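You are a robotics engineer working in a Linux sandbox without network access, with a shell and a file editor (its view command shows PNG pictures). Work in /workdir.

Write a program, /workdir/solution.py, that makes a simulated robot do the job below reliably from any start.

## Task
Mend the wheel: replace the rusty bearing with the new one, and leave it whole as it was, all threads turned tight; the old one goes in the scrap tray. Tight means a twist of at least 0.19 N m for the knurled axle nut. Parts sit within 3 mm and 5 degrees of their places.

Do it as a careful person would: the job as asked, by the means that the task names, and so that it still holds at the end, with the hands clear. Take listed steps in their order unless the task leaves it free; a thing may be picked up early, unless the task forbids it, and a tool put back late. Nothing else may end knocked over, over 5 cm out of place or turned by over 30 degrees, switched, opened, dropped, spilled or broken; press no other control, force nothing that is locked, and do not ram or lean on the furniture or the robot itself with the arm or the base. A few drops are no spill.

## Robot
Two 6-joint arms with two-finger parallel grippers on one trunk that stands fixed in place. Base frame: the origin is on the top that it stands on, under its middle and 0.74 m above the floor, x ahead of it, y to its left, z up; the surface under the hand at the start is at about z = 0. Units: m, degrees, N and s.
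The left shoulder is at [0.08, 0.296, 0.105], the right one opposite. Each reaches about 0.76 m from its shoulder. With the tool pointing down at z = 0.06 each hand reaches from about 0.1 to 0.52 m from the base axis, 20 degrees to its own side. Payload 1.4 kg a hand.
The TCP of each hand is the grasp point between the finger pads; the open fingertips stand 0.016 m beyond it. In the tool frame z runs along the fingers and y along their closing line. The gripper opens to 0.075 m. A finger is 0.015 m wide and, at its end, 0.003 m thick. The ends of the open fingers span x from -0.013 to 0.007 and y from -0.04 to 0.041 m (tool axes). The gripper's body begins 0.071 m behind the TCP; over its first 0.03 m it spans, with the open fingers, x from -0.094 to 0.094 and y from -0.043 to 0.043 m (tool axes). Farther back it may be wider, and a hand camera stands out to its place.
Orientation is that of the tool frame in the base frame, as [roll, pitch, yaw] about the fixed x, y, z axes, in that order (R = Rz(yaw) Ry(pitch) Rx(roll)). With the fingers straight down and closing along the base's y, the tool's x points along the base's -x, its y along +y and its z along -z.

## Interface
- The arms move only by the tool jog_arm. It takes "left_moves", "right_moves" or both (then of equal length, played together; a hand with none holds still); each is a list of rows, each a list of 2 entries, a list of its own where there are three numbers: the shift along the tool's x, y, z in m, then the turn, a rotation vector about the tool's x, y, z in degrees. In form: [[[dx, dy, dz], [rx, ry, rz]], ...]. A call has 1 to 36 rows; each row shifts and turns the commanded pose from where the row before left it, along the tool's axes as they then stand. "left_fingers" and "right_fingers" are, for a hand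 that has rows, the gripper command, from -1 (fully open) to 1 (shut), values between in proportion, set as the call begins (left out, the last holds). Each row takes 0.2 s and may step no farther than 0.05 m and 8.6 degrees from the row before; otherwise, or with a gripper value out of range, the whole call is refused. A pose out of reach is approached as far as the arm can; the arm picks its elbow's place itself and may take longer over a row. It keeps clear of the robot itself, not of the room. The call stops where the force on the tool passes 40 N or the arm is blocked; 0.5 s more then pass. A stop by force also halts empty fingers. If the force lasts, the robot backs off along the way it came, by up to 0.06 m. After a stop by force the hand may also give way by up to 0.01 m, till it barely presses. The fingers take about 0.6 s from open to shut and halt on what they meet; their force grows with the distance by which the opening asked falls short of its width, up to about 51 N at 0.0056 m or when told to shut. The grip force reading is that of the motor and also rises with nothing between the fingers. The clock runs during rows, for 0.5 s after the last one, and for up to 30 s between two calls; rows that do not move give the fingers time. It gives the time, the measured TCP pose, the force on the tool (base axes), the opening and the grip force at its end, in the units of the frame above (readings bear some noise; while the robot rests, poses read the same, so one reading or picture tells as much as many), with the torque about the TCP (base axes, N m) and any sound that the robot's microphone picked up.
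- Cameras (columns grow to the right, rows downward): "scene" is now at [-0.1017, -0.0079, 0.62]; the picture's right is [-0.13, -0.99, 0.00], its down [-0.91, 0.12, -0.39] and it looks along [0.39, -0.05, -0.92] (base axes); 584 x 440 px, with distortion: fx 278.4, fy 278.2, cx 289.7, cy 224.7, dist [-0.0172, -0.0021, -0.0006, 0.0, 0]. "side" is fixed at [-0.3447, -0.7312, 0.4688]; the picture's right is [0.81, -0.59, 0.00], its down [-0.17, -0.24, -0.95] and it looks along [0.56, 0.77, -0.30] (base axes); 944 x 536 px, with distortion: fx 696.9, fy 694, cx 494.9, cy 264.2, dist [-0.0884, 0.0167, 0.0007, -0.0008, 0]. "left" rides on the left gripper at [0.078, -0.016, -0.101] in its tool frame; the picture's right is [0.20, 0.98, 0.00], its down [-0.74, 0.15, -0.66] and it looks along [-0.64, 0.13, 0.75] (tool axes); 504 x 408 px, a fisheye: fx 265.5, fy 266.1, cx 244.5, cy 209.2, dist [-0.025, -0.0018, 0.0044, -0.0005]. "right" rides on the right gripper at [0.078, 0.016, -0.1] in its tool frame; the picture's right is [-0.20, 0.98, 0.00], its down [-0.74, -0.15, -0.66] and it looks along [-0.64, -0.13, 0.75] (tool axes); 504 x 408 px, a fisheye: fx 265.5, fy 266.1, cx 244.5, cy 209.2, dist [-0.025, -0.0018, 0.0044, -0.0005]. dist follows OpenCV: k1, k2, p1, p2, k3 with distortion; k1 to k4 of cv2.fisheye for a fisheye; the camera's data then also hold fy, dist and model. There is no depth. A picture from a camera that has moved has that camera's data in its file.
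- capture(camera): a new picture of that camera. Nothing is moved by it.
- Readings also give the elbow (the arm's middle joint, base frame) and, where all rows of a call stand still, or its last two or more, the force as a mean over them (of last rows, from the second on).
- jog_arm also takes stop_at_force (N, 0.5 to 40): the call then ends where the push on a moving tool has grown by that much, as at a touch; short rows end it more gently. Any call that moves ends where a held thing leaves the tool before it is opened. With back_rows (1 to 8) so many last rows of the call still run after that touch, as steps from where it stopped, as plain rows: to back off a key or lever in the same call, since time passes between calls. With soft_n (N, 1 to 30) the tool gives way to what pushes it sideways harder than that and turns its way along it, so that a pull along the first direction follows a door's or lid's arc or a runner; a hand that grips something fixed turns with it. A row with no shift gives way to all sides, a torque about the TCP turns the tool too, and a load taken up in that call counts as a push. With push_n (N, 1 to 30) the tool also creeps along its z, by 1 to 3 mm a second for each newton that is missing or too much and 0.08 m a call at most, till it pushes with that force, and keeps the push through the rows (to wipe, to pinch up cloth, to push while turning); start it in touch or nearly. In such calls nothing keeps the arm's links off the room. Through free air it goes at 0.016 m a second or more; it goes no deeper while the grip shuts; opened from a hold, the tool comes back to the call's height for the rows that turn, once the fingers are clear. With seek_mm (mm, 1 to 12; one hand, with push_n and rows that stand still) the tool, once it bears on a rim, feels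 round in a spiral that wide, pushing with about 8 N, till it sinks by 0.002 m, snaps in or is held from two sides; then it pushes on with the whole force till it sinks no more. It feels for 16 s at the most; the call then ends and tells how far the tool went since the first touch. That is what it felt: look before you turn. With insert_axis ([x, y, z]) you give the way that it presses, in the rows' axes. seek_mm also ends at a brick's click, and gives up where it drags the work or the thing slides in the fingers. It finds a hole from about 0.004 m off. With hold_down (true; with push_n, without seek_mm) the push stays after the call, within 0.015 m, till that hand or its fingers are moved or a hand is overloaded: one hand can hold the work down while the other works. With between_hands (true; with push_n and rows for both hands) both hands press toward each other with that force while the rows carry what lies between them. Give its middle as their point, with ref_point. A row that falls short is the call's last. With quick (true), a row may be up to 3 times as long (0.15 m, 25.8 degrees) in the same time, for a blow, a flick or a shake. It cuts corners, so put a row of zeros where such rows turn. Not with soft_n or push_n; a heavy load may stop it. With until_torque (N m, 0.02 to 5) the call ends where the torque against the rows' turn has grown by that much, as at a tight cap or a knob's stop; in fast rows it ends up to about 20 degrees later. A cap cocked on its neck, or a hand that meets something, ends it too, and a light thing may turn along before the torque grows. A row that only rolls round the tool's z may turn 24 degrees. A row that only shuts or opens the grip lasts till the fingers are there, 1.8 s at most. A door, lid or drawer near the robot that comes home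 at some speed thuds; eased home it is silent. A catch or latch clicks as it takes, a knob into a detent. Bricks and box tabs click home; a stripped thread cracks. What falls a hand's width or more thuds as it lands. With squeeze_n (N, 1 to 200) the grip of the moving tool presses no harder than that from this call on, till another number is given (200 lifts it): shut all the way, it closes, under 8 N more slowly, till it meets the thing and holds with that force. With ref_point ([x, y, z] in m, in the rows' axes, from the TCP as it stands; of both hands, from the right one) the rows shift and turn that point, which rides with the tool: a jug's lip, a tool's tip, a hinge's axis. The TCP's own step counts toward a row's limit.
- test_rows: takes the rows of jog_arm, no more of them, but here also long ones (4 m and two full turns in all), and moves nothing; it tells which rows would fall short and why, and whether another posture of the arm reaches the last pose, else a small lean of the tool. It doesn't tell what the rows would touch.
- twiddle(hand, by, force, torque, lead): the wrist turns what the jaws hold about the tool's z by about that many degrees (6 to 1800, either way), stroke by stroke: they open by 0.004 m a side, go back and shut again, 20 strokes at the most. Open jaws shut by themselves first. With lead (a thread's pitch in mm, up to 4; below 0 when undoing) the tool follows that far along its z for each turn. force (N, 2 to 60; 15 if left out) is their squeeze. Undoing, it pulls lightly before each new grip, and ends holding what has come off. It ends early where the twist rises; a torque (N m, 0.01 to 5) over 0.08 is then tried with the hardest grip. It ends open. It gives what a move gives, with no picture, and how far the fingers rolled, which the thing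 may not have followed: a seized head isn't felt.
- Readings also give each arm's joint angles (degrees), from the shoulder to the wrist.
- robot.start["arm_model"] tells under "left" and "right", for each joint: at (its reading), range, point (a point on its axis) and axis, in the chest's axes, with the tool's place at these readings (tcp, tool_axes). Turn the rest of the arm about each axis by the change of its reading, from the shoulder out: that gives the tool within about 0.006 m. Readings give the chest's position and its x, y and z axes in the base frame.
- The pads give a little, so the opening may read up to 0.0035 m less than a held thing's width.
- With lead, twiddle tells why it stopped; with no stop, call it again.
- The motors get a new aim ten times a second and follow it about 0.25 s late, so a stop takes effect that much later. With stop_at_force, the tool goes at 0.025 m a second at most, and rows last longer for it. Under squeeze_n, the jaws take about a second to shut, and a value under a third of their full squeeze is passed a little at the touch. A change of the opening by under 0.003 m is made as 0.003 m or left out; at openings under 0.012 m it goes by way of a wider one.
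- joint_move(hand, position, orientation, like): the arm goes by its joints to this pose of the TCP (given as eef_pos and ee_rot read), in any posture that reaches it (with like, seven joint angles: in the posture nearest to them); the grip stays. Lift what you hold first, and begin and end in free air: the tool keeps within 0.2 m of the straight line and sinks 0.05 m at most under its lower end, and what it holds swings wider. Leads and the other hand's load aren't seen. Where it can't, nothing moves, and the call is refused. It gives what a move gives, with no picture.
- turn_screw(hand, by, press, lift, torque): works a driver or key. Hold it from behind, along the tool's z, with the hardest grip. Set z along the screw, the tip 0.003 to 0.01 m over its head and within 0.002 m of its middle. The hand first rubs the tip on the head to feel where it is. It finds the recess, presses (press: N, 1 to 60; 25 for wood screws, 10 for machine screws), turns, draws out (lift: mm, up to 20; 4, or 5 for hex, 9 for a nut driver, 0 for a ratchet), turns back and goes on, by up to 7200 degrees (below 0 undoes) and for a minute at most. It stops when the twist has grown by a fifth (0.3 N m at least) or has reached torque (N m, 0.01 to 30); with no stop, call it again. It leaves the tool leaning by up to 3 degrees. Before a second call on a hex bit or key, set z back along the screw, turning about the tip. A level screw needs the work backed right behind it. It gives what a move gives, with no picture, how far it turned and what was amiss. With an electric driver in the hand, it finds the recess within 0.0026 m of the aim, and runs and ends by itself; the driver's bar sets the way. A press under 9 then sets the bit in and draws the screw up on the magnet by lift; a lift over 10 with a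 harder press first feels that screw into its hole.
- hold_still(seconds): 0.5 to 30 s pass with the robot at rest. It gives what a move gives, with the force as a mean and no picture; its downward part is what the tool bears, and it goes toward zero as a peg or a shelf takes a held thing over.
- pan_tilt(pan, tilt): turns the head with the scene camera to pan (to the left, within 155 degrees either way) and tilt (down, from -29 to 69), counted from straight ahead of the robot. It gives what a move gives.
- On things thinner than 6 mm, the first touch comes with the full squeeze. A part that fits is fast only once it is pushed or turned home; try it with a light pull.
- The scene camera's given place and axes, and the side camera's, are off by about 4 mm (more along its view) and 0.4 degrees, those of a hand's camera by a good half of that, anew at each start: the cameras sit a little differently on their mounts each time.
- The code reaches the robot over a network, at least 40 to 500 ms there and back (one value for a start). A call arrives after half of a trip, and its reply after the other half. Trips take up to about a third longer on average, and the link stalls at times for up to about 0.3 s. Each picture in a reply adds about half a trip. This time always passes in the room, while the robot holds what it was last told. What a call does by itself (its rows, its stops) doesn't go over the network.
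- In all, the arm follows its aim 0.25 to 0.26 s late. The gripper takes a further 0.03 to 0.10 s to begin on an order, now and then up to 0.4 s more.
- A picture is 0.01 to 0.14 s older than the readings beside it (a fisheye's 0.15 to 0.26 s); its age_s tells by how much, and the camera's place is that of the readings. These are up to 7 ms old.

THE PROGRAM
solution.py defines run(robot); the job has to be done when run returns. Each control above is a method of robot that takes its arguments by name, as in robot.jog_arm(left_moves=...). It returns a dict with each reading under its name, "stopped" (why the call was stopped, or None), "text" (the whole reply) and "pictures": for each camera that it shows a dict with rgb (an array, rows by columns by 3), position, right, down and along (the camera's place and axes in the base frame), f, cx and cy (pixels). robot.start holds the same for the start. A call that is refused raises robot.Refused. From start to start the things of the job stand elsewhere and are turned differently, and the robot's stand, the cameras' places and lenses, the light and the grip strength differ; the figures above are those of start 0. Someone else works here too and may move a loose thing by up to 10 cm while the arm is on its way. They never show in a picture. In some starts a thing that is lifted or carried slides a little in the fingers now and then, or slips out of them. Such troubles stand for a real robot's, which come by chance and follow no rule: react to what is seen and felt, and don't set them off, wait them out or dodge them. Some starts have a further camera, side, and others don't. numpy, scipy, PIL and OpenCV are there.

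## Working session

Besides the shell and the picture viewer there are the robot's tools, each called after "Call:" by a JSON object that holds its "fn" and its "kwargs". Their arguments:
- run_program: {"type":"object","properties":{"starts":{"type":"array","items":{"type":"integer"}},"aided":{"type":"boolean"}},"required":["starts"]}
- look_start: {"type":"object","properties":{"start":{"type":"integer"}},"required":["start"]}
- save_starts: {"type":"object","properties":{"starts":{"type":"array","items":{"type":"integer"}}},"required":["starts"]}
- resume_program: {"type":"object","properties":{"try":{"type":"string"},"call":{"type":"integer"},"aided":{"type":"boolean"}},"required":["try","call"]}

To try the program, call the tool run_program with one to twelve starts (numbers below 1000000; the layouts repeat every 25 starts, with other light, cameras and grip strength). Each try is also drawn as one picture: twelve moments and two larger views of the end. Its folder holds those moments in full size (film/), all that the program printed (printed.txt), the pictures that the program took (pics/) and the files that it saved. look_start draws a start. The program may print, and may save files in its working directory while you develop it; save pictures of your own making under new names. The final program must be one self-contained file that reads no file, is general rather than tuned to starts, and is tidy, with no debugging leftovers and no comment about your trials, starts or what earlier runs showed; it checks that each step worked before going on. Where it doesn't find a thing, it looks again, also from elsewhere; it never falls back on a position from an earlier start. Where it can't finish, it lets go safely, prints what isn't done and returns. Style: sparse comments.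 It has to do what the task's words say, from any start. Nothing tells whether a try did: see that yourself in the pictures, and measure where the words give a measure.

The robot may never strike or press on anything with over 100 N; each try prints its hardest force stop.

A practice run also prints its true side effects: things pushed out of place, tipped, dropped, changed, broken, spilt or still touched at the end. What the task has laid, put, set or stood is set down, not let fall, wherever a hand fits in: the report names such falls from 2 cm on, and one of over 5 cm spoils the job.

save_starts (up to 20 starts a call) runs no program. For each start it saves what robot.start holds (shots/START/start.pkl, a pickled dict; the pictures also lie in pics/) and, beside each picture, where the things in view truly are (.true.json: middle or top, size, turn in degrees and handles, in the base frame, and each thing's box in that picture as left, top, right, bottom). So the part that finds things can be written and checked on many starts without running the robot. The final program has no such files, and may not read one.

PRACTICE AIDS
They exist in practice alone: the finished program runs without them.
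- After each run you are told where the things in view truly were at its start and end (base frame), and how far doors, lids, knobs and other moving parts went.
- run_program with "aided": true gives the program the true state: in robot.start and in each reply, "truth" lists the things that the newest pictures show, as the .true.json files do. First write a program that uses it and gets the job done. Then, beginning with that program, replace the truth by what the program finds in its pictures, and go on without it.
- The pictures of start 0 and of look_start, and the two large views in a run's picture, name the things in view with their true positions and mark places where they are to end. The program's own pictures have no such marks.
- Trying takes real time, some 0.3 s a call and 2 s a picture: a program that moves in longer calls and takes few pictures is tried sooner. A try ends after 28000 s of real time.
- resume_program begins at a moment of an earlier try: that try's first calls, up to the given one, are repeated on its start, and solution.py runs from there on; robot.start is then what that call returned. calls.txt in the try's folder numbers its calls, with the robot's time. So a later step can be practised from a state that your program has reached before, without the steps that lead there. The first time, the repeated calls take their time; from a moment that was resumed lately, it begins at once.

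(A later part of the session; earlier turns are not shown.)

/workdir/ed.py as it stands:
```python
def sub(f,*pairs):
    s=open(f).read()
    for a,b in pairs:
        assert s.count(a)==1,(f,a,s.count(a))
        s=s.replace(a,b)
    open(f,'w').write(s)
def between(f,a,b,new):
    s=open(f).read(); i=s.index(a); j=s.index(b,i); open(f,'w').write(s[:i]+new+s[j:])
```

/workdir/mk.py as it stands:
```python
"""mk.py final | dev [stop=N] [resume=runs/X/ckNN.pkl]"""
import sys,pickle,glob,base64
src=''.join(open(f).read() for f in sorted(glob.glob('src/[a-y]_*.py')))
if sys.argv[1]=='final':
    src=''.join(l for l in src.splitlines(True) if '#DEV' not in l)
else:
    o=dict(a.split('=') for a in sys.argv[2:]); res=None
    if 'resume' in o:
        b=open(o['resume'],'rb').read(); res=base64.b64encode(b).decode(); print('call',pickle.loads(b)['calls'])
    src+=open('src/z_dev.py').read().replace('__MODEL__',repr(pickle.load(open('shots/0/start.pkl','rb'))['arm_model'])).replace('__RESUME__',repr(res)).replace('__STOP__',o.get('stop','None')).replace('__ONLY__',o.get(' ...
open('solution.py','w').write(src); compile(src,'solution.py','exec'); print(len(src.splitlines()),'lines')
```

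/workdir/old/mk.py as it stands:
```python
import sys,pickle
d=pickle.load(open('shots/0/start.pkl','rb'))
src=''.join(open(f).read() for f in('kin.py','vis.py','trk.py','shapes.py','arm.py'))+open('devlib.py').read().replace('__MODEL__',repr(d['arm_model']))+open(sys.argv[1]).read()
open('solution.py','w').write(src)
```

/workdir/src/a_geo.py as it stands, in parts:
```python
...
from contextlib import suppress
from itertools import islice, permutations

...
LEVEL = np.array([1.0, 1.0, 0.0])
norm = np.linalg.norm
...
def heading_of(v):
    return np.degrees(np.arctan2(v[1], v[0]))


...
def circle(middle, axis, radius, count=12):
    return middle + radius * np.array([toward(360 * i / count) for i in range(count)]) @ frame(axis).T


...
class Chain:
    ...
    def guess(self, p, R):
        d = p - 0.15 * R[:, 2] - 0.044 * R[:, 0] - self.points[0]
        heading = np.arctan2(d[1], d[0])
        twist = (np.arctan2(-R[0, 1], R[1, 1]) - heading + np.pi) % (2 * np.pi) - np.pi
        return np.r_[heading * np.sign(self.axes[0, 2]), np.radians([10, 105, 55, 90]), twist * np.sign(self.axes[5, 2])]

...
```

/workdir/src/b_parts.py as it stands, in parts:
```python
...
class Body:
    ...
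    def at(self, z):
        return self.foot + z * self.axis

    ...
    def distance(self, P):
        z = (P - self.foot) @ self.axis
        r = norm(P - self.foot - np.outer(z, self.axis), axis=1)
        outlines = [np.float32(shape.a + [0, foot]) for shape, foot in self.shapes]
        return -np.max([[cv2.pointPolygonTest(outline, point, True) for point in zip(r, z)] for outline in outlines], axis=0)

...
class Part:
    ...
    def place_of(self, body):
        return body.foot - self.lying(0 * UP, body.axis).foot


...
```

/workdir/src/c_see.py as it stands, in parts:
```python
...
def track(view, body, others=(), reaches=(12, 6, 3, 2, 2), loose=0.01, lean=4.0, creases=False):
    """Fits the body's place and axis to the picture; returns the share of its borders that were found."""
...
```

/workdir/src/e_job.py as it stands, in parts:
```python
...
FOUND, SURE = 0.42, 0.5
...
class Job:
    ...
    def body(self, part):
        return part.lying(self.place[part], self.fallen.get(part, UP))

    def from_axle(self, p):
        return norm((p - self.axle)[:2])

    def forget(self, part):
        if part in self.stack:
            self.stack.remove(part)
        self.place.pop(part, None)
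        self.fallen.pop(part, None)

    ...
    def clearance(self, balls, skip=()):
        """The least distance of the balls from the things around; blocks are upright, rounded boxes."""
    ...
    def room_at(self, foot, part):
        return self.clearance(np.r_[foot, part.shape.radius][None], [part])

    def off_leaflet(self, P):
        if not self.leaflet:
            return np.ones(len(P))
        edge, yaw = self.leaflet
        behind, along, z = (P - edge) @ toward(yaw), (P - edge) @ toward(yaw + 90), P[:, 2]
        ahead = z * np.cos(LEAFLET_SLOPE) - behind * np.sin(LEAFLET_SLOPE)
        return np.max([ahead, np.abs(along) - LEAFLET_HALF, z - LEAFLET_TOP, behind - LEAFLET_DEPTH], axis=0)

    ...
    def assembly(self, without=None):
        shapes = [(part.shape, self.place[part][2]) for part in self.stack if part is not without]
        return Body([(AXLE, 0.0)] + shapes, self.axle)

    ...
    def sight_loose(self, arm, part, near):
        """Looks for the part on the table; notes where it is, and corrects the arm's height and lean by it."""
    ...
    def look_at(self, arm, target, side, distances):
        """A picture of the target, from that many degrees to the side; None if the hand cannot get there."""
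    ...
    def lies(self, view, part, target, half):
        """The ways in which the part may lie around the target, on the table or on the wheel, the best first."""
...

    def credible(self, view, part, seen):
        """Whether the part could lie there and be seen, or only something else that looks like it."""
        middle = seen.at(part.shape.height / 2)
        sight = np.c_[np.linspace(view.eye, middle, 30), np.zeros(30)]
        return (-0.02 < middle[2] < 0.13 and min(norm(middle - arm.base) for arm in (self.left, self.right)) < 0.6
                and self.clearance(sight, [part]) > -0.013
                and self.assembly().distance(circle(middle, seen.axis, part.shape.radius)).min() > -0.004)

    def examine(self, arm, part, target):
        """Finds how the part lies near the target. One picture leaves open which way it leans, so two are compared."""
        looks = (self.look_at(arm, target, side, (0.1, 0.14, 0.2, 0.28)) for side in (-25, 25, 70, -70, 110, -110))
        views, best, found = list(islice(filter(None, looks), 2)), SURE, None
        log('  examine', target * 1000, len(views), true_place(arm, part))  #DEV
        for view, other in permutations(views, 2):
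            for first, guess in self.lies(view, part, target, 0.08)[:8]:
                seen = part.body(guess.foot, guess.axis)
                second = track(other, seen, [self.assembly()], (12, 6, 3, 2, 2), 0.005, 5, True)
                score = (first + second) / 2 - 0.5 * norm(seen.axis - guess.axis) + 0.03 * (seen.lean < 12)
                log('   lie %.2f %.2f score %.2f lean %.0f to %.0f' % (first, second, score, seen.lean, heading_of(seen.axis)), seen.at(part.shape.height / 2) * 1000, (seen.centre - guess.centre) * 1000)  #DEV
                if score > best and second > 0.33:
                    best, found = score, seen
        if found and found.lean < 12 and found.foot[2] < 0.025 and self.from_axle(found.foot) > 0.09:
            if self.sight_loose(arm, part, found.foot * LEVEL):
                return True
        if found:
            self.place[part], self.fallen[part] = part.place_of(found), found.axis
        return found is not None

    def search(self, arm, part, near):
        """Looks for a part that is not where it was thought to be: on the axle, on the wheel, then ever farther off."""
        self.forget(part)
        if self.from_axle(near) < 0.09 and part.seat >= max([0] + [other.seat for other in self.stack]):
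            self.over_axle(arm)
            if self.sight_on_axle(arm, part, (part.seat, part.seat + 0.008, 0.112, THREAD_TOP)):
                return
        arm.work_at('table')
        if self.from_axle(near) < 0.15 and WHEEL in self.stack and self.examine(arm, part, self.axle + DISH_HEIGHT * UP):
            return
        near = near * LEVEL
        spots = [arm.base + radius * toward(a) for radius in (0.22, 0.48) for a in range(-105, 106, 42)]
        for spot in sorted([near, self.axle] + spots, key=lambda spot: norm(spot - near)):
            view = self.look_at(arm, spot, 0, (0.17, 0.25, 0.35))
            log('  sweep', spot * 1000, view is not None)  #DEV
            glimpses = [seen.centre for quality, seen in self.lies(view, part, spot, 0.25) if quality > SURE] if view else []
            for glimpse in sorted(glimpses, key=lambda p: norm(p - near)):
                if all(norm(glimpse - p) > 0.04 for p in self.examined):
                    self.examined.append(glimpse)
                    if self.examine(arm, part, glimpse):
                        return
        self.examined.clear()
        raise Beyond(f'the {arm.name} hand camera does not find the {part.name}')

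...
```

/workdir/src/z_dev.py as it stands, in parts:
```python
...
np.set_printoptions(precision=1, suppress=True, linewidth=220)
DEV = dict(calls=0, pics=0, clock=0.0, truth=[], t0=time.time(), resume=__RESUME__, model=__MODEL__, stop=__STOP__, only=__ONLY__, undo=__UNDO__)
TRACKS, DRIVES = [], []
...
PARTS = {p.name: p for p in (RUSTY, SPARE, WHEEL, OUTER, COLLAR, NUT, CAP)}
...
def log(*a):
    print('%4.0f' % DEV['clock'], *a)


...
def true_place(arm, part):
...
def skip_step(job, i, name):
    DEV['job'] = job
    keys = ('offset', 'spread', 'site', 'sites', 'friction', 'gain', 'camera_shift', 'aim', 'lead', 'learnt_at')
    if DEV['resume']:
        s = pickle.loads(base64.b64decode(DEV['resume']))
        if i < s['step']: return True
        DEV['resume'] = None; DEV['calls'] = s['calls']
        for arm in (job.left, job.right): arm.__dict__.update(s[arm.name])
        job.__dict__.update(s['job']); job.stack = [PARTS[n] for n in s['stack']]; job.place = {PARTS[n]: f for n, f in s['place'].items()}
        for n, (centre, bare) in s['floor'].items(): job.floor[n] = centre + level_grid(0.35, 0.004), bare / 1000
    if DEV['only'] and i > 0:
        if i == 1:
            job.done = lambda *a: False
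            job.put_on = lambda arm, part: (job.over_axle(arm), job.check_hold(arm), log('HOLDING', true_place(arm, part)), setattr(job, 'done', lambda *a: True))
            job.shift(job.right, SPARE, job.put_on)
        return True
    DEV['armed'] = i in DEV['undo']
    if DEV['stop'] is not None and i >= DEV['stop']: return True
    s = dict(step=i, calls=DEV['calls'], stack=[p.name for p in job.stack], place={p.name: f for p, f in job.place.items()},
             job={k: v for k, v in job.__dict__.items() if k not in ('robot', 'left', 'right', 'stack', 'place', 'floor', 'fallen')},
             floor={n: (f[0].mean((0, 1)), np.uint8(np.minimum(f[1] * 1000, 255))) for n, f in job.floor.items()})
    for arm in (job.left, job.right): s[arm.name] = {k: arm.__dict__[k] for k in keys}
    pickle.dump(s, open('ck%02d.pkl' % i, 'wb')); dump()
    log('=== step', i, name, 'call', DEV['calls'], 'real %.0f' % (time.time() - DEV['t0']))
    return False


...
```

View /workdir/m.png

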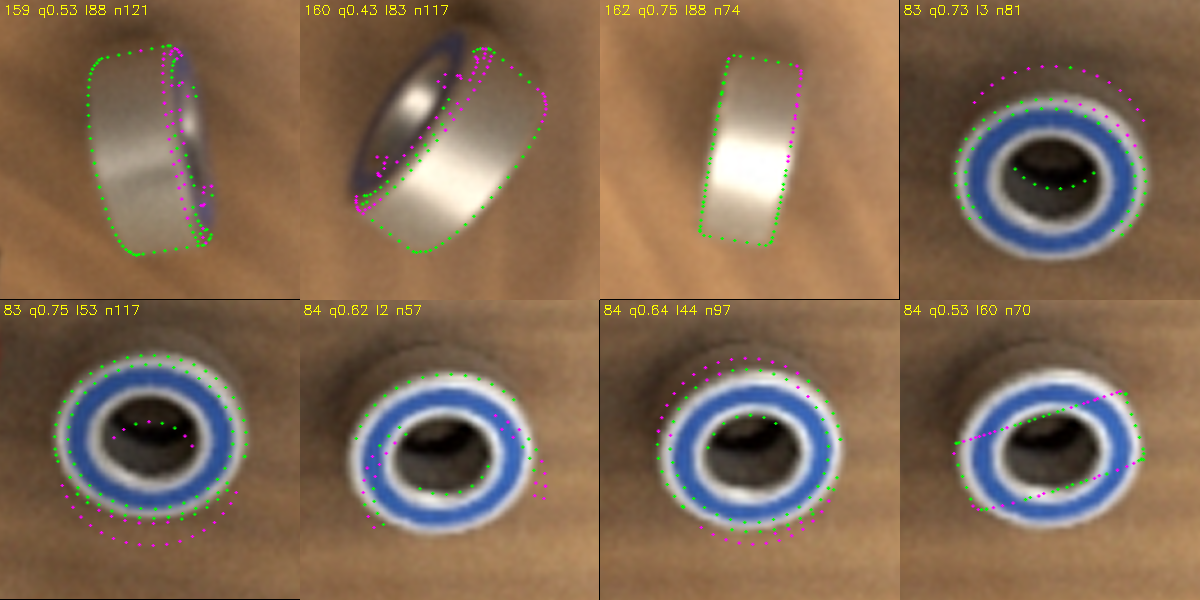

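```bash
cd /workdir && python3 - <<'E'
from ed import *
f='src/e_job.py'
between(f,"    def credible(self","    def search(self",'''    def credible(self, view, part, seen):
        """Whether the part could lie there and be seen, or only something else that looks like it."""
        middle = seen.at(part.shape.height / 2)
        sight, rim = np.c_[np.linspace(view.eye, middle, 30), np.zeros(30)], circle(middle, seen.axis, part.shape.radius)
        return (-0.02 < middle[2] < 0.13 and min(norm(middle - arm.base) for arm in (self.left, self.right)) < 0.6
                and self.clearance(sight, [part]) > -0.013
                and self.assembly().distance(rim).min() > -0.004 and self.off_leaflet(rim).min() > -0.01)

    def confirm(self, view, part, quality, guess):
        """Tries a guess on another picture; returns a score and the better fit. In the open, nothing rests at a slant."""
        seen = part.body(guess.foot, guess.axis)
        again = track(view, seen, [self.assembly()], (12, 6, 3, 2, 2), 0.005, 5, True)
        rests = 0.04 if (seen.lean + 12) % 90 < 24 else -0.06 * (self.room_at(seen.centre, part) > 0.01)
        score = (quality + again) / 2 - 0.5 * norm(seen.axis - guess.axis) + rests
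        if score > 0.4: log('   lie %.2f %.2f score %.2f lean %.0f to %.0f' % (quality, again, score, seen.lean, heading_of(seen.axis)), seen.at(part.shape.height / 2) * 1000)  #DEV
        return score * (again > 0.33), seen

    def examine(self, arm, part, target):
        """Finds how the part lies near the target. One picture leaves open which way it leans, so two must agree."""
        looks, promising = [], target[2] > 0.06
        log('  examine', target * 1000, true_place(arm, part))  #DEV
        for side in (-25, 25, 70, -70, 110, -110):
            view = self.look_at(arm, target, side, (0.1, 0.14, 0.2, 0.28))
            if not view:
                continue
            looks.append((view, self.lies(view, part, target, 0.08)[:8]))
            log('   look', side, ['%.2f' % quality for quality, _ in looks[-1][1][:2]], 'pic', DEV['pics'])  #DEV
            promising |= any(quality > 0.55 for quality, _ in looks[-1][1])
            fits = [self.confirm(other, part, *guess) for (_, guesses), (other, _) in permutations(looks, 2) for guess in guesses]
            score, seen = max(fits, key=lambda fit: fit[0], default=(0, None))
            if score > SURE:
                stands = seen.lean < 12 and seen.foot[2] < 0.025 and self.from_axle(seen.foot) > 0.09
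                if not (stands and self.sight_loose(arm, part, seen.foot * LEVEL)):
                    self.place[part], self.fallen[part] = part.place_of(seen), seen.axis
                log('  found', self.place[part] * 1000, self.fallen.get(part))  #DEV
                return True
            if len(looks) == (4 if promising else 2):
                break
        return False

''')
sub('src/a_geo.py',("from itertools import islice, permutations","from itertools import permutations"))
E
grep -n islice src/*.py; python3 mk.py dev undo=15,16,17,18 resume=runs/054_start144/ck16.pkl
```

```text
call 452
1800 lines
```

```bash
cd /workdir && python3 - <<'E'
from ed import *
sub('src/z_dev.py',("""        for n, (centre, bare) in s['floor']""","""        if DEV['lost']:
            name, *near = DEV['lost'].split(','); part = [p for n, p in PARTS.items() if n.startswith(name)][0]; job.forget(part)
            def search(arm, part, _):
                del job.search; job.search(arm, part, np.array([*map(float, near), 0]) / 1000)
            job.search = search
        for n, (centre, bare) in s['floor']"""),("undo=__UNDO__)","undo=__UNDO__, lost=__LOST__)"),
("'place', 'floor', 'fallen')}","'place', 'floor', 'fallen', 'search')}"))
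sub('mk.py',(".replace('__UNDO__'",".replace('__LOST__',repr(o.get('lost'))).replace('__UNDO__'"))
E
head -3 runs/054_start144/calls.txt | cut -c1-200; for a in 144:727 135:827 138:866 132:811; do s=${a%:*}; t=${a#*:}; echo $a; grep -n "scene" runs/054_start$s/calls.txt | cut -c1-100 | tail -4; done
```

```text
1 0.8 s joint_move
2 2.8 s jog_arm
3 2.9 s test_rows
144:727
135:827
138:866
132:811
```

```bash
cd /workdir && for a in 144:727 135:827 138:866 132:811; do s=${a%:*}; t=${a#*:}; echo $a; awk -v t=$t '$2>t-3 && $2<t+5' runs/054_start$s/calls.txt | tr '\n' ';'; echo; done; python3 mk.py dev resume=runs/054_start144/ck16.pkl lost=collar,206,133 stop=17
```

```text
144:727
468 724.3 s jog_arm;469 725.7 s jog_arm;470 726.6 s jog_arm;471 726.7 s capture;472 727.5 s jog_arm;473 728.5 s jog_arm;474 729.7 s jog_arm;475 730.4 s joint_move;476 730.5 s test_rows;
135:827
510 824.8 s jog_arm;511 826.2 s jog_arm;512 827.3 s jog_arm;513 827.4 s capture;514 828.4 s jog_arm;515 829.5 s jog_arm;
138:866
489 863.2 s jog_arm;490 864.8 s jog_arm;491 866.1 s jog_arm;492 866.5 s capture;493 867.8 s jog_arm;494 869.2 s jog_arm;495 870.8 s jog_arm;
132:811
516 808.1 s jog_arm;517 809.8 s jog_arm;518 810.8 s jog_arm;519 810.9 s capture;520 811.7 s jog_arm;521 812.7 s jog_arm;522 813.5 s joint_move;523 813.6 s test_rows;
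call 452
1805 lines
```

Call:
{"fn": "resume_program", "kwargs": {"try": "runs/054_start144", "call": 474, "aided": true}}

```text
start 144: the program ran to its end; ended at 834 s after 78 calls; force stops 0; side effects: none; picture: runs/055_start144/film.png
truly, at the start (base frame, m): bearing middle [0.116, -0.018, 0.008], turned 152.0 degrees; sack truck wheel middle [0.165, 0.1, 0.071], turned -90.0 degrees; bearing middle [0.165, 0.1, 0.1], turned -90.0 degrees; spacer collar middle [0.165, 0.1, 0.113], turned -90.0 degrees; knurled axle nut middle [0.165, 0.1, 0.127], turned -90.0 degrees; hub cap middle [0.165, 0.1, 0.144], turned -90.0 degrees; scrap tray inside top [0.26, -0.17, 0.004], turned -90.0 degrees; leaflet middle [0.396, 0.149, 0.133], turned -99.0 degrees; scrap tray middle [0.26, -0.17, 0.018], turned -90.0 degrees
truly, at the end (base frame, m): bearing middle [0.165, 0.1, 0.042], turned 110.0 degrees; sack truck wheel middle [0.165, 0.1, 0.071], turned -89.0 degrees; bearing middle [0.165, 0.1, 0.1], turned -123.0 degrees; spacer collar middle [0.165, 0.1, 0.113], turned -111.0 degrees; knurled axle nut middle [0.256, 0.436, 0.008], turned 6.0 degrees; hub cap middle [0.37, 0.482, 0.009], turned 2.0 degrees; rusty bearing middle [0.256, -0.172, 0.012], turned -40.0 degrees; scrap tray inside top [0.26, -0.17, 0.004], turned -90.0 degrees; scrap tray middle [0.26, -0.17, 0.018], turned -90.0 degrees; leaflet middle [0.396, 0.149, 0.133], turned -99.0 degrees
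truly, parts that move: way bar (green end pushed in: it drives in; red: o slides from -5 (shut) to 5 (open) mm: 5 at the start, 5 to 5 on the way, 5 at the end; electric cross screwdriver shaft turns from 0 (shut) to 360 (open) degrees: -0 at the start, -0 to -0 on the way, -0 at the end
The wheel is mended.
```

```bash
cd /workdir; grep -v "route\|  try\|settle\|feed" runs/055_start144/log.txt | cut -c1-130 | head -60; python3 mk.py dev resume=runs/054_start135/ck16.pkl lost=collar,325,403 stop=17
```

```text
   0 === step 16 collar call 452 real 926
 732   fit base q=1.00 [-0.5 -0.1 -0.3] [-0.4  0.3] pic 1
 732   on axle collar q=0.17 [ -0.9   1.3 107. ] seat 108.0 lean 0.6
 732   fit base q=1.00 [-0.5 -0.1 -0.3] [-0.4  0.2] pic 1
 732   on axle collar q=0.20 [  3.1   2.6 115.2] seat 108.0 lean 0.5
 732   fit base q=1.00 [-0.5 -0.1 -0.4] [-0.4  0.3] pic 1
 732   on axle collar q=0.24 [ -2.    2.4 109.6] seat 108.0 lean 0.5
 732   fit base q=1.00 [-0.4 -0.1 -0.2] [-0.3  0.3] pic 1
 732   on axle collar q=0.04 [ -3.    0.1 126.4] seat 108.0 lean 0.5
 732   examine [166. 102.  90.] TRUE [194 120  85] t112 y-36
 736   fit axle q=0.71 [ -7.2 -11.5   1.7] [2.3 1.5] pic 3
 736    look -25 ['0.67', '0.47'] pic 4
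 743   fit axle q=0.76 [1.  1.3 0.4] [-0.  -0.2] pic 5
 743    look 25 ['0.72', '0.64'] pic 6
 743    lie 0.67 0.60 score 0.61 lean 69 to 40 [196.8 120.1  88.8]
 743    lie 0.47 0.74 score 0.57 lean 63 to 38 [198.1 120.8  88.4]
 743    lie 0.72 0.73 score 0.69 lean 67 to 38 [196.6 118.2  86.1]
 743    lie 0.64 0.73 score 0.65 lean 67 to 38 [196.6 118.1  85.9]
 743   found [197.8 119.   77.7] [0.7 0.6 0.4]
 750   approach [197.8 119.   77.7] [ 1.1 -0.4  0.4  0.   2.   1.4]
 750   chose tilt -5 yaw 90 aside 0 room 4 passing 24 grade 7
 755   fit axle q=0.78 [-6.8  2.2 -1.2] [ 0.6 -0.6] pic 7
 755   fit collar fallen 1 q=0.90 [-0.8  4.7  1.7] [-0.2  1.2] pic 8
 757   fit axle q=0.68 [ 1.6 -0.1  0.8] [-0.4  0.2] pic 9
 757   fit collar fallen 1 q=0.69 [0.3 0.3 0.2] [-1.2 -0.1] pic 10
 761   grip collar gap 30.8 58.3 TRUE [193 121  85] t112 y-38
 764   fit hold q=0.66 [-1.   2.5  0. ] [ 1.5 -2.2] pic 12
 771   fit hold q=0.77 [ 1.4 -1.1 -0.2] [-1.7 -1.4] pic 13
 776   set down [276.1 557.6   9.1] depth 0.004 TRUE [275 551   6] t164 y-6
 780   examine [272.  552.9   0. ] TRUE [275 552   0] t180 y-3
 784    look -25 ['0.78', '0.77'] pic 16
 788    look 25 ['0.71', '0.70'] pic 17
 788    lie 0.78 0.70 score 0.77 lean 1 to 10 [273.6 555.1   9.2]
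 788    lie 0.77 0.73 score 0.77 lean 2 to -148 [273.6 555.7   8.2]
 788    lie 0.71 0.39 score 0.45 lean 67 to -142 [273.3 554.6   9.6]
 788    lie 0.70 0.47 score 0.49 lean 64 to -142 [273.7 556.2   6.7]
 788    lie 0.61 0.49 score 0.46 lean 37 to -166 [274.2 557.    5.5]
 788    lie 0.60 0.47 score 0.44 lean 33 to -176 [274.2 556.3   6.6]
 788    lie 0.60 0.54 score 0.49 lean 29 to -166 [274.  556.6   6.4]
 788    lie 0.58 0.51 score 0.47 lean 40 to -109 [274.3 557.7   4.7]
 788    lie 0.71 0.75 score 0.75 lean 1 to -30 [274.5 556.6   8.5]
 788    lie 0.70 0.76 score 0.76 lean 1 to -21 [274.3 556.5   8.7]
 788    lie 0.65 0.51 score 0.46 lean 62 to -112 [273.1 554.9   9.8]
 788    lie 0.63 0.44 score 0.42 lean 65 to -107 [272.4 553.9  10.8]
 788   fit collar q=0.78 [-0.3 -0.8  4.4] [0.3 0.2] pic 18
 788   found [272.3 553.5   0. ] None
 793   approach [272.3 553.5   0. ] [ 0.6  0.2  0.3 -0.5  2.   2.1]
 793   chose tilt 15 yaw 0 aside 0 room 66 passing 50 grade 13
 797   fit collar q=0.82 [-0.3  1.7  0.1] [0.9 0.8] pic 19
 799   fit collar q=0.84 [ 0.2 -0.2 -0.1] [ 1.4 -0. ] pic 20
 803   grip collar gap 30.6 58.4 TRUE [272 554   0] t179 y-2
 806   fit hold q=0.99 [-0.5  0.7  1.5] [ 1.1 -2.2] pic 22
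 812   fit hold q=0.80 [-0.2 -0.4  0.3] [-0.  -1.8] pic 23
 813   fit axle q=0.70 [-0.3  0.  -0. ] [-0.4  0.3] pic 24
 832   fit base q=1.00 [-1.2  0.7  0. ] [-0.5  0.7] pic 29
 832   on axle collar q=0.88 [  1.3  -1.7 107.3] seat 108.0 lean 0.5
The wheel is mended.
call 494
1805 lines
```

Call:
{"fn": "resume_program", "kwargs": {"try": "runs/054_start135", "call": 515, "aided": true}}

```text
start 135: the program ran to its end; ended at 935 s after 74 calls; force stops 0; side effects: none; picture: runs/056_start135/film.png
truly, at the start (base frame, m): bearing middle [0.034, -0.109, 0.008], turned 129.0 degrees; sack truck wheel middle [0.165, 0.05, 0.071], turned -90.0 degrees; bearing middle [0.165, 0.05, 0.1], turned -90.0 degrees; spacer collar middle [0.165, 0.05, 0.113], turned -90.0 degrees; knurled axle nut middle [0.165, 0.05, 0.127], turned -90.0 degrees; hub cap middle [0.165, 0.05, 0.144], turned -90.0 degrees; scrap tray inside top [0.26, -0.22, 0.004], turned -90.0 degrees; scrap tray middle [0.26, -0.22, 0.018], turned -90.0 degrees; leaflet middle [0.465, -0.029, 0.133], turned -87.0 degrees; deadbolt middle [0.665, -0.01, 0.01], turned -11.0 degrees
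truly, at the end (base frame, m): bearing middle [0.165, 0.05, 0.042], turned 86.0 degrees; sack truck wheel middle [0.166, 0.05, 0.071], turned -87.0 degrees; bearing middle [0.165, 0.05, 0.1], turned -86.0 degrees; spacer collar middle [0.165, 0.05, 0.113], turned -106.0 degrees; knurled axle nut middle [0.379, 0.445, 0.008], turned 10.0 degrees; hub cap middle [0.284, 0.4, 0.009], turned 1.0 degrees; rusty bearing middle [0.252, -0.224, 0.012], turned -42.0 degrees; scrap tray inside top [0.26, -0.22, 0.004], turned -90.0 degrees; scrap tray middle [0.26, -0.22, 0.018], turned -90.0 degrees; leaflet middle [0.465, -0.029, 0.133], turned -87.0 degrees
truly, parts that move: way bar (green end pushed in: it drives in; red: o slides from -5 (shut) to 5 (open) mm: 5 at the start, 5 to 5 on the way, 5 at the end; electric cross screwdriver shaft turns from 0 (shut) to 360 (open) degrees: -0 at the start, -0 to -0 on the way, -0 at the end
The wheel is mended.
```

```bash
cd /workdir; ls; wc -l src/*; cat mk.py; ls runs | tail -30
```

```text
a.txt
arm.py
b.txt
devlib.py
dv.py
ed.py
exp_18.py
exp_18b.py
exp_18c.py
exp_18d.py
exp_drift.py
exp_keep.py
exp_nut.py
exp_plan.py
fing.py
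fing2.py
kin.py
lst.py
m.png
m2.png
mk.py
mkexp.py
mkonly.sh
mont.py
obs.pkl
off.py
old
pics
reach.py
rp.py
runs
shapes.py
shots
sm.sh
solution.py
src
start0
t_18.py
t_all.py
t_bad.py
t_bias.py
t_case.py
t_case2.py
t_dish.py
t_floor.py
t_fr.py
t_fr2.py
t_keep.py
t_keep2.py
t_keep3.py
t_keep4.py
t_lie.py
t_lies2.py
t_lies3.py
t_pics.py
t_pole.py
t_px.py
t_shape.py
t_survey.py
t_truck.py
t_truck2.py
top.py
trk.py
vis.py
z1.py
  114 src/a_geo.py
  146 src/b_parts.py
  231 src/c_see.py
  310 src/d_arm.py
  870 src/e_job.py
  134 src/z_dev.py
 1805 total
"""mk.py final | dev [stop=N] [resume=runs/X/ckNN.pkl]"""
import sys,pickle,glob,base64
src=''.join(open(f).read() for f in sorted(glob.glob('src/[a-y]_*.py')))
if sys.argv[1]=='final':
    src=''.join(l for l in src.splitlines(True) if '#DEV' not in l)
else:
    o=dict(a.split('=') for a in sys.argv[2:]); res=None
    if 'resume' in o:
        b=open(o['resume'],'rb').read(); res=base64.b64encode(b).decode(); print('call',pickle.loads(b)['calls'])
    src+=open('src/z_dev.py').read().replace('__MODEL__',repr(pickle.load(open('shots/0/start.pkl','rb'))['arm_model'])).replace('__RESUME__',repr(res)).replace('__STOP__',o.get('stop','None')).replace('__ONLY__',o.get('only','0')).replace('__LOST__',repr(o.get('lost'))).replace('__UNDO__','['+o.get('undo','')+']')
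open('solution.py','w').write(src); compile(src,'solution.py','exec'); print(len(src.splitlines()),'lines')
051_start43
051_start5
052_start12
052_start14
052_start15
052_start20
052_start21
052_start8
053_start101
053_start102
053_start104
053_start106
053_start108
053_start109
053_start111
053_start112
053_start114
053_start115
053_start120
053_start121
054_start126
054_start128
054_start130
054_start132
054_start135
054_start138
054_start141
054_start144
055_start144
056_start135
```

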